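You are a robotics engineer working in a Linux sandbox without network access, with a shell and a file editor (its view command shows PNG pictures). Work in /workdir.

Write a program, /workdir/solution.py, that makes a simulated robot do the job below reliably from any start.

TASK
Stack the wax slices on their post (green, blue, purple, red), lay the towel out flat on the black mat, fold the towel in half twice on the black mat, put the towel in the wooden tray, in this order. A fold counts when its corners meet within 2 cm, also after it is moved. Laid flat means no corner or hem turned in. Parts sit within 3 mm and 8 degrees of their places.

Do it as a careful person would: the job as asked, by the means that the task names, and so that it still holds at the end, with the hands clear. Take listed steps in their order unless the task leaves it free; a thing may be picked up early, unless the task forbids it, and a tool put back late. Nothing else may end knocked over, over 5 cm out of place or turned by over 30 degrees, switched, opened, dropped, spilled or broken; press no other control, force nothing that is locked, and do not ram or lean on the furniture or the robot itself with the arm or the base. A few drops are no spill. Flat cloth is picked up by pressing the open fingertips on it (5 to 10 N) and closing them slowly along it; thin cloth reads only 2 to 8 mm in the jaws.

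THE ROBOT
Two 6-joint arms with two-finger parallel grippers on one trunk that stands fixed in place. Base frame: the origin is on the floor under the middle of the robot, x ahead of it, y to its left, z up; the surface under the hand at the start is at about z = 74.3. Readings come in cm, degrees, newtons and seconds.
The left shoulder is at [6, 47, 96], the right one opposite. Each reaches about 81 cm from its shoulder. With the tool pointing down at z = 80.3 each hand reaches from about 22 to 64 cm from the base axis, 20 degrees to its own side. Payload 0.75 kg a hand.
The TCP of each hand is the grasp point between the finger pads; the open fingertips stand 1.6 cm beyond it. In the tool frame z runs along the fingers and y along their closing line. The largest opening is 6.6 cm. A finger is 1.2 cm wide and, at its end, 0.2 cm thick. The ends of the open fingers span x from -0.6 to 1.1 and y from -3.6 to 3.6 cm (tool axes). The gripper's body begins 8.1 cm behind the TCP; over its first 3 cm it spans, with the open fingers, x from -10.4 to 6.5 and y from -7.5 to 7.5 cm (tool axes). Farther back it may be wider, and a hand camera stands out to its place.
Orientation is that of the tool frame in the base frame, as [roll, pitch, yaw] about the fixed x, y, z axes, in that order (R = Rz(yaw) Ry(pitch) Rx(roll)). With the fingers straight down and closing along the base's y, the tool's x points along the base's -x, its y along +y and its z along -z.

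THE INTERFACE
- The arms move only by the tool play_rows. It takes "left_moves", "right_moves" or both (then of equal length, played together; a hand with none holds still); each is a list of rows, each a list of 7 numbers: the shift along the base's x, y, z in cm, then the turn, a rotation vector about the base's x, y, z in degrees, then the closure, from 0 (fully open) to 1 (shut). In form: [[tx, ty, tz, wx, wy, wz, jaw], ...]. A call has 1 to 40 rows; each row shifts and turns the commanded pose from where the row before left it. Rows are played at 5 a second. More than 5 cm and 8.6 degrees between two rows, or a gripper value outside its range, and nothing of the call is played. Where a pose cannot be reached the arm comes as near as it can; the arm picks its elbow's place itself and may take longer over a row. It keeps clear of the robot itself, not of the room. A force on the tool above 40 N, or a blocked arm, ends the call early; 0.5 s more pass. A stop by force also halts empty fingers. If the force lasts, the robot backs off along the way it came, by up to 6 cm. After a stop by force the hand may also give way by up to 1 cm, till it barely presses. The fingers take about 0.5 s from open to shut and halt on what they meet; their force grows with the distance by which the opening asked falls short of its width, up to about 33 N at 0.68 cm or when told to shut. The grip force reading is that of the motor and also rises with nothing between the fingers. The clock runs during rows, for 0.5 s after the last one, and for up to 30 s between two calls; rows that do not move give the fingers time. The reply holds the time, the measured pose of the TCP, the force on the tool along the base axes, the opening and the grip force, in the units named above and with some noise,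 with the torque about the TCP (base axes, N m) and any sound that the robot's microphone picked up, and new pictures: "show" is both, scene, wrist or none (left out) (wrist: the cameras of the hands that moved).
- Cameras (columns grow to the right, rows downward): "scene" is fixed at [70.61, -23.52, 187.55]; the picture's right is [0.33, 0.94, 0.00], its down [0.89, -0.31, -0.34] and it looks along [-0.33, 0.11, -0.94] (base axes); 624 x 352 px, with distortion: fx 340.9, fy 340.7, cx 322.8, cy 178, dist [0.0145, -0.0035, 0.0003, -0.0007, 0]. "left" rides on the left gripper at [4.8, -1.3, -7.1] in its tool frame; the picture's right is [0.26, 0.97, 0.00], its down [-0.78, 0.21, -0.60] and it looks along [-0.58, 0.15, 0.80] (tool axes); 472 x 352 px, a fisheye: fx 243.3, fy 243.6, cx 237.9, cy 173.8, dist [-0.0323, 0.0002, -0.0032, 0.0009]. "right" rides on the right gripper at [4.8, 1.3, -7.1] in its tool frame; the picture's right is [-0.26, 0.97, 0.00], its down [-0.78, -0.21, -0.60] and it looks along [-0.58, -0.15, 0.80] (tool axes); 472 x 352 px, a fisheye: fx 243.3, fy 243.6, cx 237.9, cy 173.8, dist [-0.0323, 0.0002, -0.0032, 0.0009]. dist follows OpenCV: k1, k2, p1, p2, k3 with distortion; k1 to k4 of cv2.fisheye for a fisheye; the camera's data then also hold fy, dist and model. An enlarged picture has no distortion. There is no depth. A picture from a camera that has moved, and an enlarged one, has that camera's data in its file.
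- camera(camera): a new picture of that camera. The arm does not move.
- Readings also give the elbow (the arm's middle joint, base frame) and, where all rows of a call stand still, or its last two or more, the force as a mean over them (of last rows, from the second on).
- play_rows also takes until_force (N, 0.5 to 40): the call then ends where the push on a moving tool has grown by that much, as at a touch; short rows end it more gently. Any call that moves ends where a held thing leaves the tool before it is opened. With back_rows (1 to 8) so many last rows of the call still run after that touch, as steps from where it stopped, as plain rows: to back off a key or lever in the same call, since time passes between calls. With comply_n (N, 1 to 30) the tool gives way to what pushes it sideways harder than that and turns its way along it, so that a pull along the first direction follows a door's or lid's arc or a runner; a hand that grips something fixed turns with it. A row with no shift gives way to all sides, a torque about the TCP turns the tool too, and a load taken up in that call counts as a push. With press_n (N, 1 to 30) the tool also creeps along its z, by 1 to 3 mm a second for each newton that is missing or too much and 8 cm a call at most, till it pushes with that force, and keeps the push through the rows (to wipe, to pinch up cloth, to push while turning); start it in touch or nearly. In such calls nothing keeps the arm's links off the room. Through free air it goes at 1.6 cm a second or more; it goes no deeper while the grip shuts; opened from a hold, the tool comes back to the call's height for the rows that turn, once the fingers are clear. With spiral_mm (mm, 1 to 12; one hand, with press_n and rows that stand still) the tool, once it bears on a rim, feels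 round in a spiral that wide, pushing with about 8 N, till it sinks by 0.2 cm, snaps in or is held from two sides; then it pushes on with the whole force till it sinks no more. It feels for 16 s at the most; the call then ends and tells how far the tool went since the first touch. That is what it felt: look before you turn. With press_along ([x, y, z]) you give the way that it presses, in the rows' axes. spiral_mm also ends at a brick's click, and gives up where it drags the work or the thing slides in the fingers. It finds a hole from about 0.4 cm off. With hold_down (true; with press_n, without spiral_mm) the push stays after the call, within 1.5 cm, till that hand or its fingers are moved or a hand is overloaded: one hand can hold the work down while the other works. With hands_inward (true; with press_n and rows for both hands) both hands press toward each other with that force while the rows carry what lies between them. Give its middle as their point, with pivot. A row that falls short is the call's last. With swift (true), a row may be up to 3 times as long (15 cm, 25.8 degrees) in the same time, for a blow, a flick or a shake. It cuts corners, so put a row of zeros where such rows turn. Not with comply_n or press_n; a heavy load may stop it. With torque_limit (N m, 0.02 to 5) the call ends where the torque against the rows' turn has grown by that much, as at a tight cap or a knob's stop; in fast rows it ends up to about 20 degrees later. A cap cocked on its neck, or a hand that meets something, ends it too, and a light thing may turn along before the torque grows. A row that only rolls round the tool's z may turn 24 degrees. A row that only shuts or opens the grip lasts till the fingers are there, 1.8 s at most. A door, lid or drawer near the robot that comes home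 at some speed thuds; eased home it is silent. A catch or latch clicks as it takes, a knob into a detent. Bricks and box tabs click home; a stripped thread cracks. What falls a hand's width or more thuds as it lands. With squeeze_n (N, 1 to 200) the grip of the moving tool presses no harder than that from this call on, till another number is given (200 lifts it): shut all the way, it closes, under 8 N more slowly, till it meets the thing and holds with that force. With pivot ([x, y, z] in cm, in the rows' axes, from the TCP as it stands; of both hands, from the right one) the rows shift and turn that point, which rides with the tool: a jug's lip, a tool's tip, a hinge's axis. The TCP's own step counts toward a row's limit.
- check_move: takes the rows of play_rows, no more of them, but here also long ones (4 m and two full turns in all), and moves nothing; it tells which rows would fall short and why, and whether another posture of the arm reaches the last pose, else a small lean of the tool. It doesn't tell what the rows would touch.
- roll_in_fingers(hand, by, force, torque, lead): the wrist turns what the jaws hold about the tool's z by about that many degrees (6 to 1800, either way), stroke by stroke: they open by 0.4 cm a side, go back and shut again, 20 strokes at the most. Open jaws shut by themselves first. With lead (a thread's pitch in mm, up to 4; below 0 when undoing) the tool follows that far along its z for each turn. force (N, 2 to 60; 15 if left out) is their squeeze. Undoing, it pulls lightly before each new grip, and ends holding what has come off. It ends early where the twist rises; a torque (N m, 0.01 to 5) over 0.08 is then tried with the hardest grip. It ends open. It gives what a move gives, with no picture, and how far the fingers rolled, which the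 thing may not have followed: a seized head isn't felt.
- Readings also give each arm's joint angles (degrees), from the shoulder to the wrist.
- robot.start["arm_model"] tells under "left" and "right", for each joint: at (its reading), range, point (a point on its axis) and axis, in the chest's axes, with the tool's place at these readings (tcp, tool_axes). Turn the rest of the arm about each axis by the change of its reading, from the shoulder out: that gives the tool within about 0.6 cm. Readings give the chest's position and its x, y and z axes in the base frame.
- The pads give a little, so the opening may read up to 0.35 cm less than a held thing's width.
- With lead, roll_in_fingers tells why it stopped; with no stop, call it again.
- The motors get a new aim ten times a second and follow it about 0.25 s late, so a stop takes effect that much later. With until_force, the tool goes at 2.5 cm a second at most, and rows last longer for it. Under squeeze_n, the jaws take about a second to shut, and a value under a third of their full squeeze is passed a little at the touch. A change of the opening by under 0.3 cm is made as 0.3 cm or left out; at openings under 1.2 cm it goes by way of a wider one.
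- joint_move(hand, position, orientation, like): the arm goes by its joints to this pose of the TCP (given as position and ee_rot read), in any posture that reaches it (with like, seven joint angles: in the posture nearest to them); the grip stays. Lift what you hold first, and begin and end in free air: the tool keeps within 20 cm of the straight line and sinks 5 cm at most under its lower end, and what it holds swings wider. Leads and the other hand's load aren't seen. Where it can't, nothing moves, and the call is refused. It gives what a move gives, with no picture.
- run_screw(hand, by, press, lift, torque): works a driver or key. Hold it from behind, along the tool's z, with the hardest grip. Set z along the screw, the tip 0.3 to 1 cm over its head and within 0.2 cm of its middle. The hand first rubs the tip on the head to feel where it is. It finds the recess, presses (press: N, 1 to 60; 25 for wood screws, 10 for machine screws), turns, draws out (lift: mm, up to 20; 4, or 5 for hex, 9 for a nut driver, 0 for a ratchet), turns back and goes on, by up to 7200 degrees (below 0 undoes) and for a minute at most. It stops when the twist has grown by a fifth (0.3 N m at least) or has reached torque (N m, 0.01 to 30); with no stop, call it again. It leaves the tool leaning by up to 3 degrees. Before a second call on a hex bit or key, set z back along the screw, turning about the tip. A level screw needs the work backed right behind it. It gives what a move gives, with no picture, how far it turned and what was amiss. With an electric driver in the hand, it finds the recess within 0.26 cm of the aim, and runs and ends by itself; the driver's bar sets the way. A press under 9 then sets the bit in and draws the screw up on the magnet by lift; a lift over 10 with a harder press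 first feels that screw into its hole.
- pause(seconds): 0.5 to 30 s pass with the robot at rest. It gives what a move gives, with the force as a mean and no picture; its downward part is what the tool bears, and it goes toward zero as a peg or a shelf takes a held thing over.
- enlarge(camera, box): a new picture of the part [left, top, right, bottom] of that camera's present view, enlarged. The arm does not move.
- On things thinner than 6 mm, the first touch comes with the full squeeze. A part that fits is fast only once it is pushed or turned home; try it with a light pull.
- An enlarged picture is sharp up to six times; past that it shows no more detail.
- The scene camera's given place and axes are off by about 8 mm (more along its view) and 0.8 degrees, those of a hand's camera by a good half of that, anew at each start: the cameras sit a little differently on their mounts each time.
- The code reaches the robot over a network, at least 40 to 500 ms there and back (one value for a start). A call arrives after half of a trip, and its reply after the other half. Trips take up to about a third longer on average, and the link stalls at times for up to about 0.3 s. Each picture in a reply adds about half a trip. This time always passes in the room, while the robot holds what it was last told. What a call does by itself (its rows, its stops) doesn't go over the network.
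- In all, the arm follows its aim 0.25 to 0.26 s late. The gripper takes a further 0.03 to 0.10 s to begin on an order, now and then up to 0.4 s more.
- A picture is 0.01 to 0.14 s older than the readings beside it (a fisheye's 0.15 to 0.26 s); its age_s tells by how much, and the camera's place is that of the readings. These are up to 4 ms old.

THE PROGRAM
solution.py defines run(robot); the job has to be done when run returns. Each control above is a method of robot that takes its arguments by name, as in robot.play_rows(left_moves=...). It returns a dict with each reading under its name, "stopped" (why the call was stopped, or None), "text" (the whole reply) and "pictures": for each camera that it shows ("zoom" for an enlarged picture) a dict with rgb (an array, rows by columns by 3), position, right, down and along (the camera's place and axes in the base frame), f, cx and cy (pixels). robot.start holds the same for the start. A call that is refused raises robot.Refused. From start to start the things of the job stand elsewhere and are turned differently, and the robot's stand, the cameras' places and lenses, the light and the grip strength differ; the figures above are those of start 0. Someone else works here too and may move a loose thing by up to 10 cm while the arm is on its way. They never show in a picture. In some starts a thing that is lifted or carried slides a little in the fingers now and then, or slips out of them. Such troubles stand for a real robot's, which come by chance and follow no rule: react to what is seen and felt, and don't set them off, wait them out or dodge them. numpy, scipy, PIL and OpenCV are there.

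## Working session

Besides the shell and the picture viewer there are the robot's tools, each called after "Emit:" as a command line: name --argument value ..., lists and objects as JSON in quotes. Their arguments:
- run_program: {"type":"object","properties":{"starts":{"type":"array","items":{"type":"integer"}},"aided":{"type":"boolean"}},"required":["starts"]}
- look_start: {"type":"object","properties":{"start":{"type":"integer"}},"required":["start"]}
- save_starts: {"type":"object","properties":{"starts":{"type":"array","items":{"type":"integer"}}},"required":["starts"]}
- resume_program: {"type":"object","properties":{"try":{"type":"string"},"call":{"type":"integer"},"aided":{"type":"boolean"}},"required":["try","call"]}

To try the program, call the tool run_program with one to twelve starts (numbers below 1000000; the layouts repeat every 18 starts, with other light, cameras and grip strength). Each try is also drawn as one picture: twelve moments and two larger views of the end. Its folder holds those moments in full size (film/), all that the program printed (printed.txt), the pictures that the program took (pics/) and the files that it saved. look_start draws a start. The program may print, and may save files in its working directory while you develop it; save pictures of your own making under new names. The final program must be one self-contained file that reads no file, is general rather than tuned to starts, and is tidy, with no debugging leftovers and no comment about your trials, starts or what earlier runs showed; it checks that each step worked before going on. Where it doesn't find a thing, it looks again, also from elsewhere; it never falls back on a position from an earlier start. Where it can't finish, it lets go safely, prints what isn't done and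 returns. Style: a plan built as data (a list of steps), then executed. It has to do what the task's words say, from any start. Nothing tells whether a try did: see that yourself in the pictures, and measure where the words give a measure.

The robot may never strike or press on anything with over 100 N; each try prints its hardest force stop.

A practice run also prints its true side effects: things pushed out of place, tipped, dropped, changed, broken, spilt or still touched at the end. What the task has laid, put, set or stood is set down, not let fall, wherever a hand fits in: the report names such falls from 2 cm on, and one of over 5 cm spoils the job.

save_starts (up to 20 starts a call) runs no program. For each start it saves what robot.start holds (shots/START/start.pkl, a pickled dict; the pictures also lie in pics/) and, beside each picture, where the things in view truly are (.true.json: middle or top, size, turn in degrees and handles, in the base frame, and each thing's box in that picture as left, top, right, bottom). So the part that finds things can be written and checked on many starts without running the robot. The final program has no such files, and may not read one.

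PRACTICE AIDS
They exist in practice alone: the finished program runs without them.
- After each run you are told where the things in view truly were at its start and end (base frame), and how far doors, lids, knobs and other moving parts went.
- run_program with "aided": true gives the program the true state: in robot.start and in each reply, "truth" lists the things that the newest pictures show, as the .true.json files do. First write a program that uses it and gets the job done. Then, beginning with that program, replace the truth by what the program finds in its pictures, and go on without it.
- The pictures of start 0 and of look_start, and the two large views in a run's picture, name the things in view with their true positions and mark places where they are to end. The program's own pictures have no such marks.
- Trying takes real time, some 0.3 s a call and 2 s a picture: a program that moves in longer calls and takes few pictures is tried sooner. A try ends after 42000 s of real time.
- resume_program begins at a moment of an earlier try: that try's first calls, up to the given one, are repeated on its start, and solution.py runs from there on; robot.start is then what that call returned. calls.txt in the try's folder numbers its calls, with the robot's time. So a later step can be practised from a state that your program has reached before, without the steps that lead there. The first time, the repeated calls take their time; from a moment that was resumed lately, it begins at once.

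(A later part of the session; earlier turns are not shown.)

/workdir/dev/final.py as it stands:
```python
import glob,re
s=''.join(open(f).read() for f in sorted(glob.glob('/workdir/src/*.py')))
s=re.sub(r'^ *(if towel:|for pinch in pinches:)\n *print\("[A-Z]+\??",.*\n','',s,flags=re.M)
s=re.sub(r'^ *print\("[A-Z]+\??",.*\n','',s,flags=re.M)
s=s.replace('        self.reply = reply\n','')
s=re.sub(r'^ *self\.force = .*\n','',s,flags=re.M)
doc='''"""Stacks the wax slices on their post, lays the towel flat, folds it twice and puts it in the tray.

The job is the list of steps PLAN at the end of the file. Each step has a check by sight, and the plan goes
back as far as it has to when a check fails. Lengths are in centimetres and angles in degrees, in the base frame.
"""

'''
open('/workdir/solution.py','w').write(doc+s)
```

```bash
cd /workdir; cat src/f_towel.py
```

```text
# ---------------------------------------------------------------- handling cloth

# how far inside the border the inner finger lands, opening, tilt toward the cloth, push (N),
# and how far the hand slides inward for each centimetre that a finger closes
Style = namedtuple("Style", "bite opening tilt press slide")
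ONE_LAYER = (Style(2.9, 4.0, 5, 8, 0.9), Style(3.6, 5.2, 10, 10, 0.9), Style(4.8, 6.4, 5, 8, 0.5))
TWO_LAYERS = (Style(2.8, 4.0, 12, 8, 1.0), Style(3.0, 4.6, 12, 10, 1.0))
FOUR_LAYERS = (Style(4.0, 6.2, 30, 4, 1.0), Style(4.6, 6.6, 24, 7, 1.0))
THINNEST_PINCH, THICKEST_PINCH = 0.06, 1.35


def holds_cloth(arm):
    return arm.command.opening == 0 and arm.reading.opening > THINNEST_PINCH


def look_at_mat(rig):
    """The outline of the towel on and round the mat, or None."""
    low, high = rig.mat.middle - 29, rig.mat.middle + 29
    view = rig.look(at=[at_height(corner, MAT_TOP) for corner in Rectangle(rig.mat.middle, (48, 52), 0).corners])
    return towel_in(view, low, high, CLOTH_TOP)


class Pinch:
    """A pinch of the cloth at a spot of its border; pose is None where the arm cannot make it."""

    def __init__(self, rig, arm, spot, inward, facing, styles=ONE_LAYER, at_corner=True):
        self.rig, self.arm, self.spot, self.inward, self.facing = rig, arm, spot, inward, facing
        self.styles, self.at_corner = styles, at_corner
        self.plan(styles[0])

    def plan(self, style):
        """Chooses the pose, best one that closes straight inward and faces as wished."""
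        self.style, self.cost, self.pose = style, math.inf, None
        half = style.opening / 2 * heading(style.tilt)
        widest = 60 if self.at_corner else 10
        for skew, way in itertools.product(sorted(range(-widest, widest + 1, 10), key=abs), (-90, 90)):
            along = heading(bearing(self.inward) + skew)
            cost = (skew / 45) ** 2 + (wrap(bearing(along) + way - self.facing) / 150) ** 2
            if cost >= self.cost:
                continue
            place = at_height(self.spot + style.bite * unit(self.inward + 0.6 * along) - half[0] * along,
                              MAT_TOP + TOUCH + max(half[1], 0.25))
            poses = (Pose(place, tool_axes(bearing(along) + way, lean), style.opening).tipped(along, style.tilt)
                     for lean in sorted(range(-20, 43, 2), key=abs))
            pose = self.arm.easiest(poses, 2.5)
            room = min(self.rig.clearance(pose.backed(distance)) for distance in (0, 4, 8))
            cost += 2 * (1 + pose.axes[2, 2]) + max(2 - room, 0) * self.at_corner
            cost += max(0.3 - pose.clearance(self.rig.tub_rim), 0)
            if cost < self.cost and self.arm.strain(pose) == 0 and room > 0.5:
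                self.cost, self.pose, self.along = cost, pose, along

    def correct(self, view):
        """Moves the pinch to where the hand's camera sees the spot; tells whether it is still there."""
        towel = towel_in(view, self.spot - 8, self.spot + 8, CLOTH_TOP, 0.08, 2.7)
        spot = towel and (towel.corner_like if self.at_corner else towel.edge_like)(self.spot, self.inward, 2.5)
        print("CORRECT", self.arm.name, self.spot, spot)
        if spot is not None:
            self.spot, self.pose = spot, self.pose.but(shift=at_height(spot - self.spot, 0))
        return spot is not None or bool(towel and towel.edge_like(self.spot, self.inward, 2.0) is not None)


def touch_down(rig, poses):
    """Sets the open fingertips down lightly; they pass the tub's rim at a distance."""
    def above(pose):
        away = at_height(min((pose.place - rig.tub_rim)[:, :2], key=length), 0)
        return pose.backed(5.5).but(shift=np.clip(8 - length(away), 0, 3) * unit(away))

    rig.follow({arm: [above(pose), *[pose.but(shift=1.8 * UP)] * 2] for arm, pose in poses.items()}, step=2.5)
    for arm in poses:
        arm.take_up_lag()
    rig.follow({arm: [pose.but(shift=-0.5 * UP)] for arm, pose in poses.items()}, step=1.2)


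def closing(pose, slide):
    """Poses that shut the jaws; the lower finger keeps its height and the hand slides as given."""
    way = pose.opening / 2 * at_height(slide, -abs(pose.axes[2, 1]))
    return [pose, pose] + [pose.but(opening=0, shift=part * way) for part in (0.3, 0.6, 0.85, 1, 1)]


def shut_and_lift(rig, slides, press):
    """Shuts the fingers on the cloth and lifts it a little; what is too thick for cloth is put back."""
    starts = {arm: arm.aim for arm in slides}
    rig.follow({arm: closing(starts[arm], slide) for arm, slide in slides.items()},
               press_n=press, press_along=[0, 0, -1], squeeze_n=30)
    rig.follow({arm: [arm.aim.but(shift=4.5 * UP)] for arm in slides}, step=1.5, squeeze_n=200)
    for arm, start in starts.items():
        if arm.reading.opening > THICKEST_PINCH:
            rig.go(arm, arm.aim.but(shift=-4.5 * UP), start, start, *lifted(start), step=1.5)
        arm.take_up_lag()


def pick(rig, *pinches):
    """Makes the pinches, in their next style where one misses; tells whether all hold."""
    for attempt, style in enumerate(pinches[0].styles):
        for pinch in pinches:
            pinch.plan(style)
        if not (all(pinch.pose for pinch in pinches) and hover(rig, {pinch.arm: pinch.pose for pinch in pinches})
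                and all(pinch.correct(rig.look(pinch.arm)) for pinch in pinches)):
            return False
        touch_down(rig, {pinch.arm: pinch.pose for pinch in pinches})
        if any(pinch.arm.pose.place[2] > pinch.pose.place[2] + 1.3 for pinch in pinches):
            rig.follow({pinch.arm: [pinch.pose.backed(8)] for pinch in pinches})
            return False
        for pinch in pinches:
            pinch.hold = pinch.arm.pose.place[:2] + style.opening / 2 * heading(style.tilt)[0] * pinch.along
        slide = style.slide * heading(style.tilt)[0]
        shut_and_lift(rig, {pinch.arm: slide * pinch.along for pinch in pinches}, style.press)
        for pinch in pinches:
            print("HOLD", attempt, pinch.arm.name, pinch.hold - pinch.spot, pinch.along, pinch.arm.reading.opening)
        pinches = [pinch for pinch in pinches if not holds_cloth(pinch.arm)]
        if not pinches:
            return True
    return False


def release_pose(rig, arm, place, facing, inward, best_tilt=28, best_lean=0):
    """The pose at a place in which held cloth best leans outward, so that its border falls that way."""
    def drawback(angles):
        swing, lean, tilt = angles
        return (swing / 25) ** 2 + ((best_lean - lean) / 25) ** 2 + ((best_tilt - tilt) / 20) ** 2

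    choices = itertools.product((-24, -12, 0, 12, 24), range(-40, 41, 8), range(best_tilt, -36, -7))
    poses = (Pose(place, tool_axes(facing + swing, lean), 0).tipped(inward, tilt)
             for swing, lean, tilt in sorted(choices, key=drawback))
    return rig.easiest(arm, poses, rig.tub_rim)


def lower(rig, poses):
    """Lowers held cloth onto the poses."""
    for height in (0.9, 0):
        for arm in poses:
            arm.take_up_lag()
        rig.follow({arm: [pose.but(shift=height * UP)] * 2 for arm, pose in poses.items()}, step=1.3)


def lifted(pose):
    return [pose, pose.but(shift=4 * UP), pose.but(shift=9 * UP)]


def set_down(rig, poses, widest=FULL_OPENING):
    """Sets held cloth down and lets go; the lower finger keeps its height as it opens."""
    lower(rig, poses)
    paths = {arm: [pose.but(opening=opening, shift=(0.5 + opening / 2 * abs(pose.axes[2, 1])) * UP)
                   for opening in np.linspace(1.8, widest, 4)] for arm, pose in poses.items()}
    rig.follow({arm: [*path, path[-1]] for arm, path in paths.items()})
    rig.follow({arm: lifted(arm.aim) for arm in poses}, step=1.5)


def smooth_down(rig, arm, pose, outward):
    """Sets held cloth down; the inner finger stays while the outer one strokes its border flat."""
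    lower(rig, {arm: pose})
    stroke = np.sign(pose.axes[:2, 1] @ outward) * pose.axes[:, 1]
    rig.go(arm, *[pose.but(opening=opening, shift=min(opening + 0.6, 5.6) / 2 * stroke + 0.3 * UP)
                  for opening in (0, *np.linspace(1.3, 5.6, 8), 5.6)])
    rig.go(arm, *lifted(arm.aim), step=1.5)


def let_go(rig):
    """Lowers what the hands hold to the table and opens them."""
    for arm in rig.arms:
        if holds_cloth(arm):
            rig.go(arm, arm.reaching(at_height(arm.pose.place, CLOTH_TOP + 3), 0, arm.pose.facing, most=45), step=3)
    rig.follow({arm: [arm.aim.but(opening=FULL_OPENING)] * 2 for arm in rig.arms})
    park(rig)


# ---------------------------------------------------------------- laying the towel flat

TENSION = 1.8       # how much farther apart than just taut the soft arms are sent


def near_edge(rig):
    return rig.mat.middle[0] - MAT_SIZE[0] / 2


def middle_line(rig):
    """The y, as nearly between the arms as can be, on which the towel's length fits on the mat."""
    return np.clip(-10, rig.mat.middle[1] - 2.2, rig.mat.middle[1] + 1)


def look_for_heap(rig):
    """The outline of the towel anywhere on the table: from above, else from the hands."""
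    park(rig)
    views = (rig.look(arm) for arm in (None, *rig.arms))
    heap = next(filter(None, (towel_in(view, (10, -70), (100, 90), HEAP_TOP, 0.4)
                              for view in itertools.chain(views, side_views(rig)))), None)
    if heap is None:
        raise Failure("the towel is not to be seen")
    return heap


def pick_from_heap(rig, attempt):
    """Pinches the towel's top layer with one hand, near its border."""
    heap = look_for_heap(rig)
    arm = rig.left if heap.box.middle[1] > 0 else rig.right
    rig.go(arm, *[arm.viewing(at_height(heap.box.middle, HEAP_TOP), 36)] * 4, step=4.5)
    heap = towel_in(rig.look(arm), heap.box.middle - 28, heap.box.middle + 28, HEAP_TOP, 0.2)
    if heap is None:
        return
    inner = Rectangle(heap.box.middle, np.maximum(heap.box.size - 6.5 - 1.5 * (attempt % 4), 0.5), heap.box.yaw)
    wish = min(inner.corners, key=lambda corner: length(corner - arm.shoulder[:2]))
    spots = sorted((wish + step for step in itertools.product(range(-16, 17), repeat=2)),
                   key=lambda spot: length(spot - wish) + 10 * max(1.5 - heap.depth(spot), 0))
    height = TRAY_FLOOR + 1.4 if rig.tray.outside(wish) < 0 else CLOTH_TOP
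    pose = rig.easiest(arm, (arm.reaching(at_height(spot, height), 3.8, bearing(inner.middle - wish), most=30)
                             for spot in spots[:150]))
    if hover(rig, {arm: pose}):
        touch_down(rig, {arm: pose})
        shut_and_lift(rig, {arm: np.zeros(2)}, 7)


def trail(rig, arm):
    """Lets the towel hang from one hand and draws it over the mat; returns the way it was drawn, or None."""
    here, near = arm.pose.place, near_edge(rig)
    start = np.array([near + 7, min(-arm.side * 17 + 0.3 * rig.mat.middle[1], rig.post[1] - 13), MAT_TOP + 45])
    end = np.array([near + 21, arm.side * 17 + 0.6 * rig.mat.middle[1], MAT_TOP + 15])
    way = [arm.reaching(at_height(here, max(here[2], 98)), 0, lean=20), arm.reaching(at_height(here, 126), 0, lean=50),
           arm.reaching([min(here[0], near + 26), rig.mat.middle[1] / 2, 125], 0, lean=50),
           *[arm.reaching(start, 0, lean=40)] * 3, arm.reaching(end, 0, lean=20)]
    return None if rig.go(arm, *way, step=3.8) else unit((end - start)[:2])


def pick_tail(rig, holder, arm):
    """Pinches the end of the towel that trails behind the holding hand; tells whether both hands hold."""
    park(rig, [arm])
    drawn = trail(rig, holder)
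    towel = drawn is not None and look_at_mat(rig)
    if not towel or not towel.corners:
        return False
    pinches = {corner: Pinch(rig, arm, corner.place, corner.inward, -arm.side * 20) for corner in towel.corners}
    tail = min(pinches, key=lambda corner: pinches[corner].cost + corner.place @ drawn - 5 * corner.neatness)
    return pick(rig, pinches[tail]) and holds_cloth(holder)


def pair_merit(a, b):
    """How likely two tips are the ends of one of the towel's edges, best of a long one."""
    span, way = length(b.place - a.place), unit(b.place - a.place)
    merit = 1.2 * math.exp(-((span - TOWEL_LENGTH + 1) / 6) ** 2) + span / 100
    for corner, toward in ((a, way), (b, -way)):
        off = min(abs(wrap(bearing(edge) - bearing(toward))) for edge in corner.edges)
        merit += corner.neatness * (0.6 + math.exp(-(off / 22) ** 2)) + (150 - corner.angle) / 300
    return merit


def choose_pair(rig, towel, with_worst):
    """Pinches for both hands at the two most promising tips of the towel, or None; one may have to be its worst."""
    best, choice = -math.inf, None
    worst = min(towel.corners, key=lambda corner: corner.neatness, default=None)
    for a, b in itertools.permutations(towel.corners, 2):
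        across = a.place - b.place
        if (length(across) > 20 and abs(wrap(bearing(across) - 90)) < 100 and pair_merit(a, b) > best
                and (worst in (a, b) or not with_worst)):
            pinches = [Pinch(rig, arm, corner.place, corner.inward, bearing(across) - 90 - arm.side * 80)
                       for arm, corner in zip(rig.arms, (a, b))]
            merit = pair_merit(a, b) - 0.12 * sum(pinch.cost for pinch in pinches)
            if merit > best:
                best, choice = merit, pinches
    return choice


def abreast(rig, waypoints):
    """Paths of both hands through (x, height over the mat, distance between the hands, turn toward each other)."""
    return {arm: [arm.reaching([x, middle_line(rig) + arm.side * span / 2, MAT_TOP + height], 0, -arm.side * facing,
                               lean=min(height, 20)) for x, height, span, facing in waypoints] for arm in rig.arms}


def hand_span(rig):
    return length(rig.left.pose.place - rig.right.pose.place)


def stretch(rig):
    """Holds the towel up between both hands and draws it taut; tells whether they hold it well apart."""
    near, span = near_edge(rig), max(hand_span(rig) - 1, 20)
    x = np.clip((rig.left.pose.place[0] + rig.right.pose.place[0]) / 2, near + 6, near + 18)
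    paths = abreast(rig, [(x, 30, span - 4, 80), *[(near + 5, 35, span - slack, 80) for slack in (4, 3, 2, 1, 0)]])
    if rig.follow({arm: [arm.aim.but(shift=5 * UP), *path] for arm, path in paths.items()}):
        return False
    for _ in range(2):
        rig.follow(abreast(rig, [(near + 5, 35, 43, 80)]), step=0.5, until_force=6)
        print("PULL", span, hand_span(rig))
        if not TOWEL_WIDTH - 1 < hand_span(rig) < TOWEL_LENGTH - 4.5:
            break
    print("TAUT", hand_span(rig))
    return all(map(holds_cloth, rig.arms)) and hand_span(rig) > TOWEL_WIDTH + 0.5


def lay(rig):
    """Drags the towel that hangs between the hands over the table's edge onto the mat."""
    near, span = near_edge(rig), min(hand_span(rig) + TENSION, 37)
    end = near + TOWEL_WIDTH + np.interp(near, (31, 37), (1.2, 0.3))
    if not rig.follow(abreast(rig, [(near - 6, 31, span, 80), (near - 6, 28, span, 80), (near + 7, 19, span, 75),
                                    (end - 7, 7, span, 55), (end - 1.5, 3, span, 45)]), step=3):
        set_down(rig, {arm: release_pose(rig, arm, pose.place, pose.facing, heading(-arm.side * 135))
                       for arm, (pose,) in abreast(rig, [(end, 1.1, span, 45)]).items()})


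def lies_flat(rig):
    """Whether the whole towel is seen, with four square corners, all on the mat."""
    park(rig)
    towel = rig.towel = look_at_mat(rig)
    if towel:
        print("FLAT?", towel.box.size, round(towel.box.yaw), round(towel.area), [(*c.place.round(1).tolist(), c.square) for c in towel.corners])
    return bool(towel and sum(corner.square for corner in towel.corners) == 4 and abs(towel.box.yaw) > 75
                and towel.area > 0.95 * TOWEL_LENGTH * TOWEL_WIDTH and rig.mat.outside(towel.points).max() < 0)


def lay_flat(rig):
    """Takes the towel up by ever better tips and lays it down again till it lies flat."""
    better, pairs_left, heap_picks = rig.left, 0, itertools.count()
    for moves in range(24):
        holding = [arm for arm in rig.arms if holds_cloth(arm)]
        if len(holding) == 2:
            if stretch(rig):
                lay(rig)
            elif all(map(holds_cloth, rig.arms)):
                other = rig.other(better)
                rig.go(other, *[other.aim.but(opening=FULL_OPENING)] * 3)
        elif holding:
            better, pairs_left = rig.other(holding[0]), 6
            if not pick_tail(rig, holding[0], better):
                let_go(rig)
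        elif lies_flat(rig) and moves:
            return True
        else:
            spread = rig.towel and rig.towel.area > 400 and rig.mat.outside(rig.towel.box.middle) < 0
            snagged = spread and pairs_left == 3 and rig.towel.area > 0.85 * TOWEL_LENGTH * TOWEL_WIDTH
            pair = spread and pairs_left and choose_pair(rig, rig.towel, with_worst=snagged)
            pairs_left = pairs_left - 1 if pair and pick(rig, *pair) else 0
            if not pair:
                pick_from_heap(rig, next(heap_picks))
    return not any(map(holds_cloth, rig.arms))


# ---------------------------------------------------------------- folding

# Where a hand lets go, from where the corners would meet at once, and the offset that the top corner is to have:
# the cloth draws back a little, and the inner layer of the second fold comes out longer than the outer one.
FIRST_FOLD_LEADS = {"left": ((-0.65, 0.85), (0.0, 0.1)), "right": ((-0.4, 0.8), (-0.3, 1.4))}
SECOND_FOLD_LEAD = ((-0.3, 0.15), (0.35, -0.55))

# Part of the way, added height and part of the hands' turn: the hands come down early and turn late,
# so that the upper layer stays drawn and cannot buckle ahead of them.
FIRST_FOLD_ARC = ((0.2, 4, 0.1), (0.45, 7.5, 0.3), (0.68, 3, 0.55), (0.8, 1, 0.85), (0.9, 0.5, 1), (0.9, 0.5, 1))


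class Lead:
    """A shift of the place where a hand lets go, corrected by how the corners come to lie."""

    def __init__(self, shift, wished_offset):
        self.shift, self.wished_offset, self.weight = np.array(shift), wished_offset, 3

    def correct(self, bunch):
        self.weight += 1
        self.shift -= np.clip(bunch.offset - self.wished_offset, -1.2, 1.2) / min(self.weight, 6)


def own_corners(towel):
    """The tips at the corners of a rectangular outline along y: far right, far left, near left, near right."""
    box = Rectangle(towel.box.middle, towel.box.size, 90 + wrap(towel.box.yaw - 90, 180))
    return [min(towel.corners, key=lambda tip: length(tip.place - corner)) for corner in box.corners]


def mirrored(offset, inward, onto):
    """What becomes of an offset from a corner when the corner is turned over onto another."""
    return length(offset) * heading(bearing(onto) + bearing(inward) - bearing(offset))


def with_room(rig, arm, pose):
    """The pose with the hand's body swung over the mat as far as it takes to pass the things beside it."""
    return rig.easiest(arm, (pose.tipped([0, arm.side], angle) for angle in range(0, 31, 5)), rig.tub_rim, margin=2)


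def first_fold(rig):
    """Lays the far corners on the near ones; the hands keep their lean, so that the pinched cloth stays level."""
    far_right, far_left, near_left, near_right = own_corners(rig.towel)
    targets = {Pinch(rig, arm, a.place, a.inward, -arm.side * 45): b
               for arm, a, b in ((rig.left, far_left, near_left), (rig.right, far_right, near_right))}
    if not all(pinch.pose for pinch in targets) or not pick(rig, *targets):
        return False

    def goals(places):
        poses = {}
        for place, lead, (pinch, target) in zip(places, rig.first_leads.values(), targets.items()):
            place = place + lead.shift + 0.9 * mirrored(pinch.hold - pinch.spot, pinch.inward, target.inward)
            inward = mirrored(pinch.along, pinch.inward, target.inward)
            facing = bearing(inward) + bearing(pinch.along) - pinch.pose.facing
            poses[pinch.arm] = release_pose(rig, pinch.arm, at_height(place, MAT_TOP + 1.6), facing, inward,
                                            best_lean=max(pinch.pose.lean - 5, 0))
            print("LEANS", pinch.arm.name, np.array([pinch.pose.lean, poses[pinch.arm].lean, wrap(poses[pinch.arm].facing - facing), abs(math.degrees(math.asin(poses[pinch.arm].axes[2, 1])))]))
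        return poses

    places = [target.place + [0.6, 0] for target in targets.values()]
    legs = {arm: Leg(arm, arm.aim, goal) for arm, goal in goals(places).items()}
    rig.follow({arm: [with_room(rig, arm, leg.at(turned).but(place=leg.at(part).place + height * UP))
                      for part, height, turned in FIRST_FOLD_ARC] for arm, leg in legs.items()}, step=2)
    for i, (pinch, target) in enumerate(targets.items()):
        below = towel_in(rig.look(pinch.arm), target.place - 8, target.place + 8, CLOTH_TOP, 0.08, 2.2)
        seen = below and below.corner_like(target.place, target.inward, 2.0)
        print("TARGET", target.place, seen)
        if seen is not None:
            places[i] = seen
    set_down(rig, goals(places))
    rig.covered, rig.leads_to_judge = {arm: [place] for arm, place in zip(rig.arms, places)}, dict(rig.first_leads)
    return True


def end_of_strip(outline, corner, inward):
    """The middle of the end of the folded strip that has the given near corner."""
    guess = corner + TOWEL_WIDTH / 4 * heading(wrap(bearing(inward) + 90, 180))
    middle = outline.edge_like(guess, inward, 3.0)
    return guess if middle is None else middle


def second_fold(rig):
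    """Takes both layers of the strip's right end by their middle and lays them on its left end.

    Where that end is out of reach, the strip is first dragged nearer.
    """
    arm, left, right = rig.right, rig.bunches[rig.left], rig.bunches[rig.right]
    way = unit(left.middle - right.middle)
    pinch = Pinch(rig, arm, end_of_strip(right.outline, right.middle, way), way, 0, TWO_LAYERS, at_corner=False)
    if not pick(rig, pinch):
        return False
    if not 0.365 < arm.reading.opening < 0.56:
        set_down(rig, {arm: release_pose(rig, arm, at_height(pinch.hold, MAT_TOP + 1.3), pinch.pose.facing, way)})
        return False
    depth = (pinch.hold - right.middle) @ way
    goal = end_of_strip(left.outline, left.middle, -way)
    upright = Pose(pinch.pose.place, tool_axes(pinch.pose.facing, 8), 0)
    drag = min(range(30), key=lambda d: arm.strain(upright.but(place=at_height(goal - (2 + d) * way, MAT_TOP + 2.3))))
    print("DRAG", drag)
    if drag:
        rig.go(arm, arm.aim.but(place=at_height(pinch.spot - (drag - 4.5) * way, MAT_TOP + 5.5)), step=2)
        before, left = left, look_at_corners(rig, {rig.left: (left.tip - drag * way, left.inward)}, 2)[rig.left]
        left.add_covered(before.places + left.tip - before.tip)
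        way = unit(left.middle - right.middle + drag * way)
        goal = end_of_strip(left.outline, left.middle, -way)
    rig.go(arm, *[upright.but(place=at_height(goal - back * way, MAT_TOP + height))
                  for back, height in ((27, 9.5), (18, 12), (11, 9), (7, 5.5), (7, 5.5))], step=2)
    below = towel_in(rig.look(arm), goal - 10, goal + 10, CLOTH_TOP, 0.08, 2.2)
    seen = below and below.edge_like(goal, -way, 2.5)
    print("TARGET", goal, seen)
    print("SLANT", left.middle, right.middle, way, np.array([depth]))
    goal = (goal if seen is None else seen) + rig.second_lead.shift + 0.8 * ((left.middle - goal) @ way - depth) * way
    smooth_down(rig, arm, release_pose(rig, arm, at_height(goal, MAT_TOP + 2.3), pinch.pose.facing, -way, 14), way)
    rig.covered, rig.leads_to_judge = {rig.left: left.places}, {rig.left: rig.second_lead}
    return True


def corners_meet(rig, spots):
    """Whether the towel's four corners meet in equal bunches at the spots."""
    rig.bunches = look_at_corners(rig, spots, 4 // len(spots))
    for arm, bunch in rig.bunches.items():
        bunch.add_covered(rig.covered.get(arm, ()))
        if arm in rig.leads_to_judge:
            rig.leads_to_judge[arm].correct(bunch)
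        print(f"The corners at the {arm.name} hand are {bunch.gap:.1f} cm apart ({bunch.unseen} hidden).")
        print("GAP", arm.name, round(bunch.gap, 2), np.round(rig.covered.get(arm, ()), 2).tolist())
    rig.leads_to_judge = {}
    return all(bunch.meets for bunch in rig.bunches.values())


def near_corner(towel, side):
    """The near corner of an outline's rectangle on the left (1) or right (-1), and the way inward from it."""
    inward = heading(wrap(towel.box.yaw, 90) - 45 * side)
    return min(towel.box.corners, key=lambda corner: corner @ inward), inward


def is_folded(rig, size, sides):
    """Whether the towel lies on the mat as a rectangle of a size whose corners meet on the given sides."""
    park(rig)
    towel = rig.towel = look_at_mat(rig)
    if towel:
        print("FOLDED?", size, towel.box.size, round(towel.box.yaw), round(towel.area), len(towel.corners))
    return bool(towel and len(towel.corners) >= 4 and np.abs(towel.box.size - size).max() < 3.5
                and towel.area > 0.8 * np.prod(towel.box.size) and rig.mat.outside(towel.points).max() < 0.5
                and corners_meet(rig, {arm: near_corner(towel, arm.side) for arm in rig.arms if arm.side in sides}))


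is_folded_once = partial(is_folded, size=(TOWEL_LENGTH, TOWEL_WIDTH / 2), sides=(1, -1))
is_folded_twice = partial(is_folded, size=(TOWEL_LENGTH / 2, TOWEL_WIDTH / 2), sides=(1,))


# ---------------------------------------------------------------- into the tray

def look_for_tray(rig, closely=False):
    """Finds the tray from above, with the hand's camera if that fails or is asked for; returns the last view."""
    arm, area = rig.right, Rectangle(rig.mat.middle + [-3, -38], (44, 32), 0)
    park(rig)
    view = rig.look()
    tray = find_tray(view, area)
    if closely or tray is None:
        area = area if tray is None else Rectangle(tray.middle, (5, 5), 0)
        rig.go(arm, *[arm.viewing(at_height(area.middle, TRAY_RIM), 36)] * 4)
        view = rig.look(arm)
        tray = find_tray(view, area) or tray
    if tray is None:
        raise Failure("the wooden tray is not to be seen")
    print("TRAY", tray.middle, tray.size, tray.yaw)
    rig.tray, rig.obstacles["tray"] = tray, tray.border(TRAY_RIM)
    return view


def put_in_tray(rig):
    """Drags the folded towel by its closed end over the rim, so that its layers keep their places."""
    look_for_tray(rig, closely=True)
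    arm, tray = rig.right, rig.tray
    far_right, far_left, near_left, near_right = (corner.place for corner in own_corners(rig.towel))
    closed, loose = (far_right + near_right) / 2, (far_left + near_left) / 2
    pinch = Pinch(rig, arm, closed, unit(loose - closed), 0, FOUR_LAYERS, at_corner=False)
    if not pick(rig, pinch):
        return False
    way = heading(tray.yaw - 90)
    start = arm.pose.place[:2]
    end = tray.point([np.clip(tray.local(start)[0], -2, 2), 0]) + (tray.size[1] / 2 - 4) * way
    lead = length(end - start)
    guides = np.array([start, start - 0.15 * lead * pinch.along, end - 0.6 * lead * way, end])
    t = np.linspace(0, 1, 12)
    track = np.column_stack([(1 - t) ** 3, 3 * t * (1 - t) ** 2, 3 * t * t * (1 - t), t ** 3]) @ guides
    poses = [Pose(at_height(place, TRAY_RIM + 2.6), tool_axes(bearing(ahead) + 90), 0)
             for place, ahead in zip(track, np.gradient(track, axis=0))]
    rig.go(arm, *poses, step=1.8)
    last = poses[-1].tipped(-way, pinch.style.tilt)
    rig.go(arm, last)
    set_down(rig, {arm: last.but(place=at_height(end, TRAY_FLOOR + 1.6))}, 4.6)
    return True


def is_in_tray(rig):
    view, tray = look_for_tray(rig, closely=True), rig.tray
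    towel = rig.towel = towel_in(view, tray.middle - 22, tray.middle + 22, TRAY_FLOOR + 1)
    if towel:
        print("INTRAY?", towel.box.size, round(towel.area), tray.outside(towel.points).max(), tray.local(towel.box.middle))
    return bool(towel and towel.area > 150 and tray.outside(towel.points).max() < 3
                and corners_meet(rig, {rig.right: near_corner(towel, 1)}))
```

```bash
cd /workdir; cat src/g_plan.py; cat src/e_slices.py
```

```text
# ---------------------------------------------------------------- the plan

def survey(rig):
    """Finds the things that the hands have to keep clear of."""
    look_for_tray(rig)
    look_for_post(rig)
    heap = look_for_heap(rig).box
    rig.tub_rim = Rectangle(heap.middle, heap.size + 2.2, heap.yaw).border(TUB_RIM)
    return True


# `do` and `check` tell whether they worked, `release` frees the hands if not. A step that `builds_on`
# the one before is tried again twice at most, while the check of that one holds; else the plan goes back.
Step = namedtuple("Step", "name do check release tries builds_on", defaults=[False])

PLAN = [
    Step("find the black mat", calibrate, lambda rig: rig.mat is not None, let_go, 2),
    Step("find the tray, the post and the towel", survey, lambda rig: rig.post is not None, let_go, 2),
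    *[Step(f"stack the {wax.colour} slice", partial(stack, wax=wax), partial(is_stacked, wax=wax), put_slice_aside, 6)
      for wax in SLICES],
    Step("lay the towel out flat", lay_flat, lies_flat, let_go, 22),
    Step("fold the towel once", first_fold, is_folded_once, let_go, 36, True),
    Step("fold the towel again", second_fold, is_folded_twice, let_go, 30, True),
    Step("put the towel in the tray", put_in_tray, is_in_tray, let_go, 14, True),
]


def attempt(rig, *actions):
    """Whether all the actions work, one after the other."""
    try:
        return all(action(rig) for action in actions)
    except (Failure, rig.robot.Refused, ValueError) as trouble:
        print(trouble)
        return False


def execute(rig, plan):
    """Works through a plan; returns the steps that are left undone."""
    index, misses, tries = 0, 0, [step.tries for step in plan]
    while index < len(plan) and tries[index]:
        step = plan[index]
        tries[index] -= 1
        worked = attempt(rig, step.do, step.check)
        print("Done:" if worked else "Not yet:", step.name)
        if worked:
            index, misses = index + 1, 0
            continue
        attempt(rig, step.release)
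        misses += 1
        while plan[index].builds_on and (misses > 2 or not attempt(rig, plan[index - 1].check)):
            index -= 1
    return plan[index:]


def run(robot):
    rig = Rig(robot)
    undone = execute(rig, PLAN)
    attempt(rig, park)
    print("Not done: " + ", ".join(step.name for step in undone) if undone else "All steps are done.")


# ---------------------------------------------------------------- seeing the slices and their post

SLICE_RADIUS, SLICE_HEIGHT = 1.45, 1.2
FOOT_RADIUS, FOOT_RIM, POST_HEIGHT = 3.8, 1.3, 9.5
WAX_SQUEEZE = 18
SEAT_TOLERANCE = 1.1        # a slice that is stuck sits a whole step too high

# hue and its spread in degrees, radius of the bore, and height over the table of the step that it rests on
Slice = namedtuple("Slice", "colour hue spread bore seat")
SLICES = (Slice("green", 137, 30, 1.10, 1.5), Slice("blue", 222, 24, 0.98, 3.3),
          Slice("purple", 277, 26, 0.86, 5.1), Slice("red", 0, 14, 0.74, 6.9))


def colour_of(view, wax):
    """The saturation, where a picture has a slice's hue, and its brightness."""
    rgb = cv2.GaussianBlur(np.float32(view.rgb), (0, 0), 0.8)
    grey = rgb[(np.ptp(rgb, axis=-1) < 0.2 * rgb.max(-1)) & (rgb.max(-1) < 250)].sum(0) + 1
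    hue, saturation, value = cv2.split(cv2.cvtColor(rgb * (grey.mean() / grey), cv2.COLOR_RGB2HSV))
    return np.maximum(saturation - 6 / (value + 1), 0) * (np.abs(wrap(hue - wax.hue)) < wax.spread), value


def find_slice(view, wax, area, level=TABLE_TOP):
    """The middle of the underside of a slice that lies at a level within a rectangle, or None."""
    best, place = 1.6, None
    borders, _ = cv2.findContours(np.uint8(colour_of(view, wax)[0] > 0.16), cv2.RETR_EXTERNAL, cv2.CHAIN_APPROX_NONE)
    for border in (border for border in borders if len(border) > 12):
        rim = np.float32(view.on_level(border[:, 0], level + 0.7 * SLICE_HEIGHT)[:, :2])
        centre, radius = cv2.minEnclosingCircle(rim)
        roundness = cv2.contourArea(cv2.convexHull(rim)) / max(radius, SLICE_RADIUS) ** 2
        if radius < 1.7 * SLICE_RADIUS and roundness > best and area.outside(centre) < 0:
            best, place = roundness, at_height(centre, level)
    return place


def find_post(view, area):
    """Where a dark disc of the size of the post's foot stands on the bright table within a rectangle, or None."""
    cell = 0.2
    top = TopView(view, area.corners.min(0) - 5, area.corners.max(0) + 5, TABLE_TOP + FOOT_RIM, cell)
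    shade = np.log(np.float32(top.rgb.max(-1)) + 10)
    x, y = np.meshgrid(*[np.arange(-25, 26) * cell] * 2)
    away, sector = np.hypot(x, y) - FOOT_RADIUS, np.degrees(np.arctan2(y, x)) % 360 // 30
    contrasts = []
    for i in range(12):
        outer, inner = ((sector == i) & (np.abs(away - offset) < 0.3) for offset in (0.5, -0.4))
        kernel = np.float32(outer / outer.sum() - inner / inner.sum())
        contrasts.append(np.clip(cv2.filter2D(shade, -1, kernel), 0, 0.3))
    score = np.mean(contrasts, 0) * top.seen * (area.outside(top.xy) < 0)
    return at_height(top.xy.reshape(-1, 2)[score.argmax()], TABLE_TOP) if score.max() > 0.15 else None


def fit_circles(view, image, rough, edges, reach, step):
    """The middle of level circles at which an image changes by `step` or more, given roughly, or None.

    Each edge is a radius with the sign of the change outward.
    """
    spokes = np.array([at_height(heading(angle), 0) for _ in edges for angle in range(0, 360, 4)])
    radii, signs = np.repeat(edges, len(spokes) // len(edges), 0).T

    def rise(middles, offsets, width):
        outer, inner = (sample(image, view.project(middles + spokes * (radii + offsets + side)[..., None]))
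                        for side in (width, -width))
        return signs * (outer - inner) * (np.minimum(outer, inner) > 0)

    grid = rough + np.array([[[x, y, 0]] for x, y in itertools.product(np.linspace(-reach, reach, 21), repeat=2)])
    middle = grid[np.clip(rise(grid, 0, 0.12 * reach), 0, 4 * step).sum(1).argmax(), 0]
    for band in (0.25 * reach, 0.15 * reach, 0.08):
        offsets = np.arange(-band, band, 0.005)[:, None]
        rises = rise(middle, offsets, 0.04)
        good = rises.max(0) > step
        pixels = view.project(middle + spokes * (radii[:, None] + offsets[rises.argmax(0)]))[good]

        def misfit(x):
            return np.r_[np.linalg.norm(view.on_level(pixels, x[2]) - x, axis=1) - radii[good], 0.03 * (x - rough)]

        middle = least_squares(misfit, middle, loss="cauchy", f_scale=band / 5).x
    return middle if np.sum(np.abs(misfit(middle)) < 0.04) > 0.3 * len(spokes) else None


def fit_slice(view, wax, rough):
    """The middle of a slice's underside, given roughly, from the edges of its upper face, or None."""
    saturation, value = colour_of(view, wax)
    face = fit_circles(view, 1 + np.sqrt(saturation * value), rough + SLICE_HEIGHT * UP,
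                       [(SLICE_RADIUS - 0.01, -1), (wax.bore, 1)], 1.1, 0.8)
    return None if face is None else face - SLICE_HEIGHT * UP


def fit_post(view, rough):
    """The middle of the post's underside, given roughly, from the rim of its foot, or None."""
    shade = np.log(cv2.GaussianBlur(brightness(view.rgb), (0, 0), 0.8) + 10)
    rim = fit_circles(view, shade, rough + FOOT_RIM * UP, [(FOOT_RADIUS, 1)], 2.0, 0.12)
    return None if rim is None else rim - FOOT_RIM * UP


def height_on_post(view, wax, post):
    """How high on the post a slice's colour begins, on the side that faces the camera, or None."""
    heights = np.arange(0.3, POST_HEIGHT + 3.5, 0.1)
    wall = post + SLICE_RADIUS * unit(at_height(view.position - post, 0)) + np.outer(heights, UP)
    coloured = ndimage.binary_opening(sample(colour_of(view, wax)[0], view.project([wall]))[0] > 0.25, np.ones(8))
    return heights[coloured][0] if coloured.any() else None


# ---------------------------------------------------------------- stacking the slices

def side_of_mat(rig):
    """The left half of the mat and the table beside it."""
    return Rectangle(rig.mat.middle + [-7, 32], (38, 64), 0)


def side_views(rig):
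    """Pictures of the table beside the mat: from above, then from the hand at several places."""
    area, arm = side_of_mat(rig), rig.left
    park(rig)
    yield rig.look(at=area.border(TABLE_TOP))
    for spot in ((-6, 6), (-6, 20), (-6, -12), (8, 14), (8, -8)):
        pose = arm.viewing(at_height(area.point(spot), TABLE_TOP), 32).but(opening=arm.aim.opening)
        rig.go(arm, pose, pose, pose)
        yield rig.look(arm)


def note_post(rig, place):
    rig.post = at_height(place, TABLE_TOP)
    rig.obstacles["post"] = np.vstack([circle_round(rig.post + FOOT_RIM * UP, FOOT_RADIUS),
                                       rig.post + np.outer(np.linspace(2, POST_HEIGHT, 5), UP)])


def look_for_post(rig):
    for view in side_views(rig):
        place = find_post(view, side_of_mat(rig))
        if place is not None:
            return note_post(rig, place)
    raise Failure("the post is not to be seen")


def look_for_slice(rig, wax):
    """Where a slice is, and the rims of those that come after it."""
    area = side_of_mat(rig)
    for view in side_views(rig):
        places = {other: find_slice(view, other, area) for other in SLICES[SLICES.index(wax):]}
        place = places.pop(wax)
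        if place is not None:
            return place, [circle_round(other + UP, SLICE_RADIUS) for other in places.values() if other is not None]
    raise Failure(f"the {wax.colour} slice is not to be seen")


def take_slice(rig, wax, place, neighbours):
    """Grips a slice, following it with the hand's camera on the way down; tells whether the hand holds it."""
    arm = rig.left
    pose = rig.easiest(arm, (Pose(place + TOUCH * UP, tool_axes(arm.outward(place) + swing), 5.2)
                             for swing in sorted(range(-135, 136, 15), key=abs)), rig.tub_rim, *neighbours)
    hover(rig, {arm: pose}, max(TABLE_TOP + POST_HEIGHT - place[2], 4))
    seen = find_slice(rig.look(arm), wax, Rectangle(place, (5, 5), 0), place[2])
    for height in (2.4, 1.0, 0):
        if seen is None:
            break
        place = at_height(seen, place[2])
        rig.go(arm, *[pose.but(place=place + (TOUCH + height) * UP)] * 2, step=2.5)
        arm.take_up_lag()
        seen = fit_slice(rig.look(arm, at=box_round(place + UP / 2, 3.2)), wax, place)
        print("PRE", wax.colour, height, seen, arm.pose.place)
    if seen is None:
        return False
    rig.go(arm, *[arm.aim.but(opening=0)] * 2, squeeze_n=WAX_SQUEEZE)
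    return holds_slice(arm)


def holds_slice(arm):
    return arm.command.opening == 0 and arm.reading.opening > 0.8 * SLICE_HEIGHT


def upright_at(arm, place, opening=0.0):
    return Pose(place, tool_axes(arm.outward(place)), opening)


def line_up(rig, wax):
    """Steers the held slice over the post's tip by sight.

    Returns where the fingertips would be with the slice's underside at the post's, or None.
    """
    arm = rig.left
    over = upright_at(arm, rig.post + (POST_HEIGHT + 4) * UP)
    rig.go(arm, arm.aim.but(place=at_height(arm.aim.place, over.place[2])), over, over, over, step=3)
    for _ in range(6):
        held = arm.pose.place - TOUCH * UP
        view = rig.look(arm, at=box_round(held + UP / 2, 2.0) + box_round(rig.post + UP, FOOT_RADIUS + 0.8))
        under, post = fit_slice(view, wax, held), fit_post(view, rig.post)
        print("SEE", wax.colour, under, post, None if under is None or post is None else under - post)
        if under is None or post is None or not holds_slice(arm):
            break
        note_post(rig, post)
        base = arm.pose.place + post - under
        if length((under - post)[:2]) < 0.25 and under[2] - post[2] < POST_HEIGHT + 2.2:
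            return base
        arm.take_up_lag()
        rig.go(arm, *[upright_at(arm, base + (POST_HEIGHT + 1.1) * UP)] * 2, step=1.5)
    return None


def slide_down(rig, wax, base):
    """Lowers the held slice along the post, and rocks it off the shoulders that catch it."""
    arm = rig.left

    def height():
        return arm.pose.place[2] - base[2]

    for _ in range(10):
        if height() < wax.seat + 0.7 or not holds_slice(arm):
            break
        goal = max(height() - 2.2, wax.seat - 0.2)
        arm.take_up_lag()
        rig.go(arm, *[upright_at(arm, base + goal * UP)] * 2, step=0.5, until_force=9)
        print("DOWN", wax.colour, round(goal, 1), arm.pose.place - base)
        if height() > goal + 1.0:
            arm.take_up_lag()
            rocking = [arm.aim.but(shift=at_height(0.45 * heading(angle), 0)) for angle in (0, 180, 0, 90, 270, 90)]
            rig.go(arm, *rocking, arm.aim, step=0.3, press_n=3)


def release_slice(rig):
    arm = rig.left
    arm.take_up_lag()
    free = arm.aim.but(opening=4.6, shift=0.3 * UP)
    rig.go(arm, arm.aim.but(shift=0.2 * UP), free, free, free,
           free.but(place=at_height(free.place, TABLE_TOP + POST_HEIGHT + 3.5)), step=3)


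def put_slice_aside(rig):
    """Sets a slice that is still held down on the mat."""
    arm = rig.left
    if holds_slice(arm):
        spot = arm.reaching(at_height(rig.mat.middle + [-15, 16], MAT_TOP + TOUCH), 0)
        high = TABLE_TOP + POST_HEIGHT + 4
        hover_poses = [pose.but(place=at_height(pose.place, high)) for pose in (arm.aim, spot)]
        rig.go(arm, *hover_poses, spot.but(shift=2 * UP), spot, spot, step=2.5)
        release_slice(rig)


def seat_of(rig, wax):
    """How high a slice sits on the post, or None if it is not there."""
    arm = rig.left
    for swing, lean in ((0, 12), (40, 6), (-40, 18)):
        facing = arm.outward(rig.post) + swing
        place = at_height(rig.post[:2] - lean / 5 * heading(facing), TABLE_TOP + POST_HEIGHT + 3.5)
        rig.go(arm, *[Pose(place, tool_axes(facing, lean), FULL_OPENING)] * 3)
        view = rig.look(arm, at=box_round(rig.post, FOOT_RADIUS + 0.6, POST_HEIGHT))
        post = fit_post(view, rig.post)
        if post is not None:
            note_post(rig, post)
            print("SEAT", wax.colour, post, height_on_post(view, wax, post))
            return height_on_post(view, wax, post)
        look_for_post(rig)
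    raise Failure("the post is not to be made out")


def stack(rig, wax):
    """Takes a slice to its step from the table, or from where it is stuck on the post.

    One that hangs cocked on the post's tip is only gripped, to be put aside and taken anew.
    """
    arm, height = rig.left, seat_of(rig, wax)
    if height is None:
        if not take_slice(rig, wax, *look_for_slice(rig, wax)):
            return False
        base = line_up(rig, wax)
        if base is None and holds_slice(arm):
            look_for_post(rig)
            base = line_up(rig, wax)
        if base is None:
            return False
    elif height > wax.seat + SEAT_TOLERANCE:
        base, level = rig.post + TOUCH * UP, min(height, POST_HEIGHT - 1.2)
        grip = upright_at(arm, base + level * UP, 5.2)
        hover(rig, {arm: grip}, POST_HEIGHT + 2 - level)
        rig.go(arm, grip, grip, *[grip.but(opening=0)] * 2, step=1.5, squeeze_n=WAX_SQUEEZE)
        if level < height:
            return False
    else:
        return True
    slide_down(rig, wax, base)
    release_slice(rig)
    return True


def is_stacked(rig, wax):
    height = seat_of(rig, wax)
    return height is not None and height <= wax.seat + SEAT_TOLERANCE
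```

```bash
cd /workdir/dev; sed -i 's/THINNEST_PINCH, THICKEST_PINCH = 0.06, 1.35/THINNEST_PINCH, THICKEST_PINCH = 0.09, 1.35/' ../src/f_towel.py; python3 final.py; cd /workdir; python3 -m py_compile solution.py && echo ok; awk 'length>120' solution.py | wc -l; grep -n "print(" solution.py; wc -l solution.py; cp solution.py dev/final_025.py; rm -rf dev/src_025; cp -r src dev/src_025; diff dev/final_024.py solution.py; python3 -m pyflakes solution.py 2>&1 | head
```

```text
ok
0
1604:        print(f"The corners at the {arm.name} hand are {bunch.gap:.1f} cm apart ({bunch.unseen} hidden).")
1711:        print(trouble)
1722:        print("Done:" if worked else "Not yet:", step.name)
1737:    print("Not done: " + ", ".join(step.name for step in undone) if undone else "All steps are done.")
1737 solution.py
972c972
<     heights = np.arange(0.3, POST_HEIGHT + SLICE_HEIGHT, 0.1)
---
>     heights = np.arange(0.3, POST_HEIGHT + 3.5, 0.1)
1127c1127,1130
<     """Takes a slice to its step from the table, or from where it is stuck on the post."""
---
>     """Takes a slice to its step from the table, or from where it is stuck on the post.
> 
>     One that hangs cocked on the post's tip is only gripped, to be put aside and taken anew.
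>     """
1139,1141c1142,1144
<         base = rig.post + TOUCH * UP
<         grip = upright_at(arm, base + height * UP, 5.2)
<         hover(rig, {arm: grip}, POST_HEIGHT + 1 - height)
---
>         base, level = rig.post + TOUCH * UP, min(height, POST_HEIGHT - 1.2)
>         grip = upright_at(arm, base + level * UP, 5.2)
>         hover(rig, {arm: grip}, POST_HEIGHT + 2 - level)
1142a1146,1147
>         if level < height:
>             return False
1163c1168
< THINNEST_PINCH, THICKEST_PINCH = 0.06, 1.35
---
> THINNEST_PINCH, THICKEST_PINCH = 0.09, 1.35
1478c1483
<     return False
---
>     return not any(map(holds_cloth, rig.arms))
python3.13: No module named pyflakes
```

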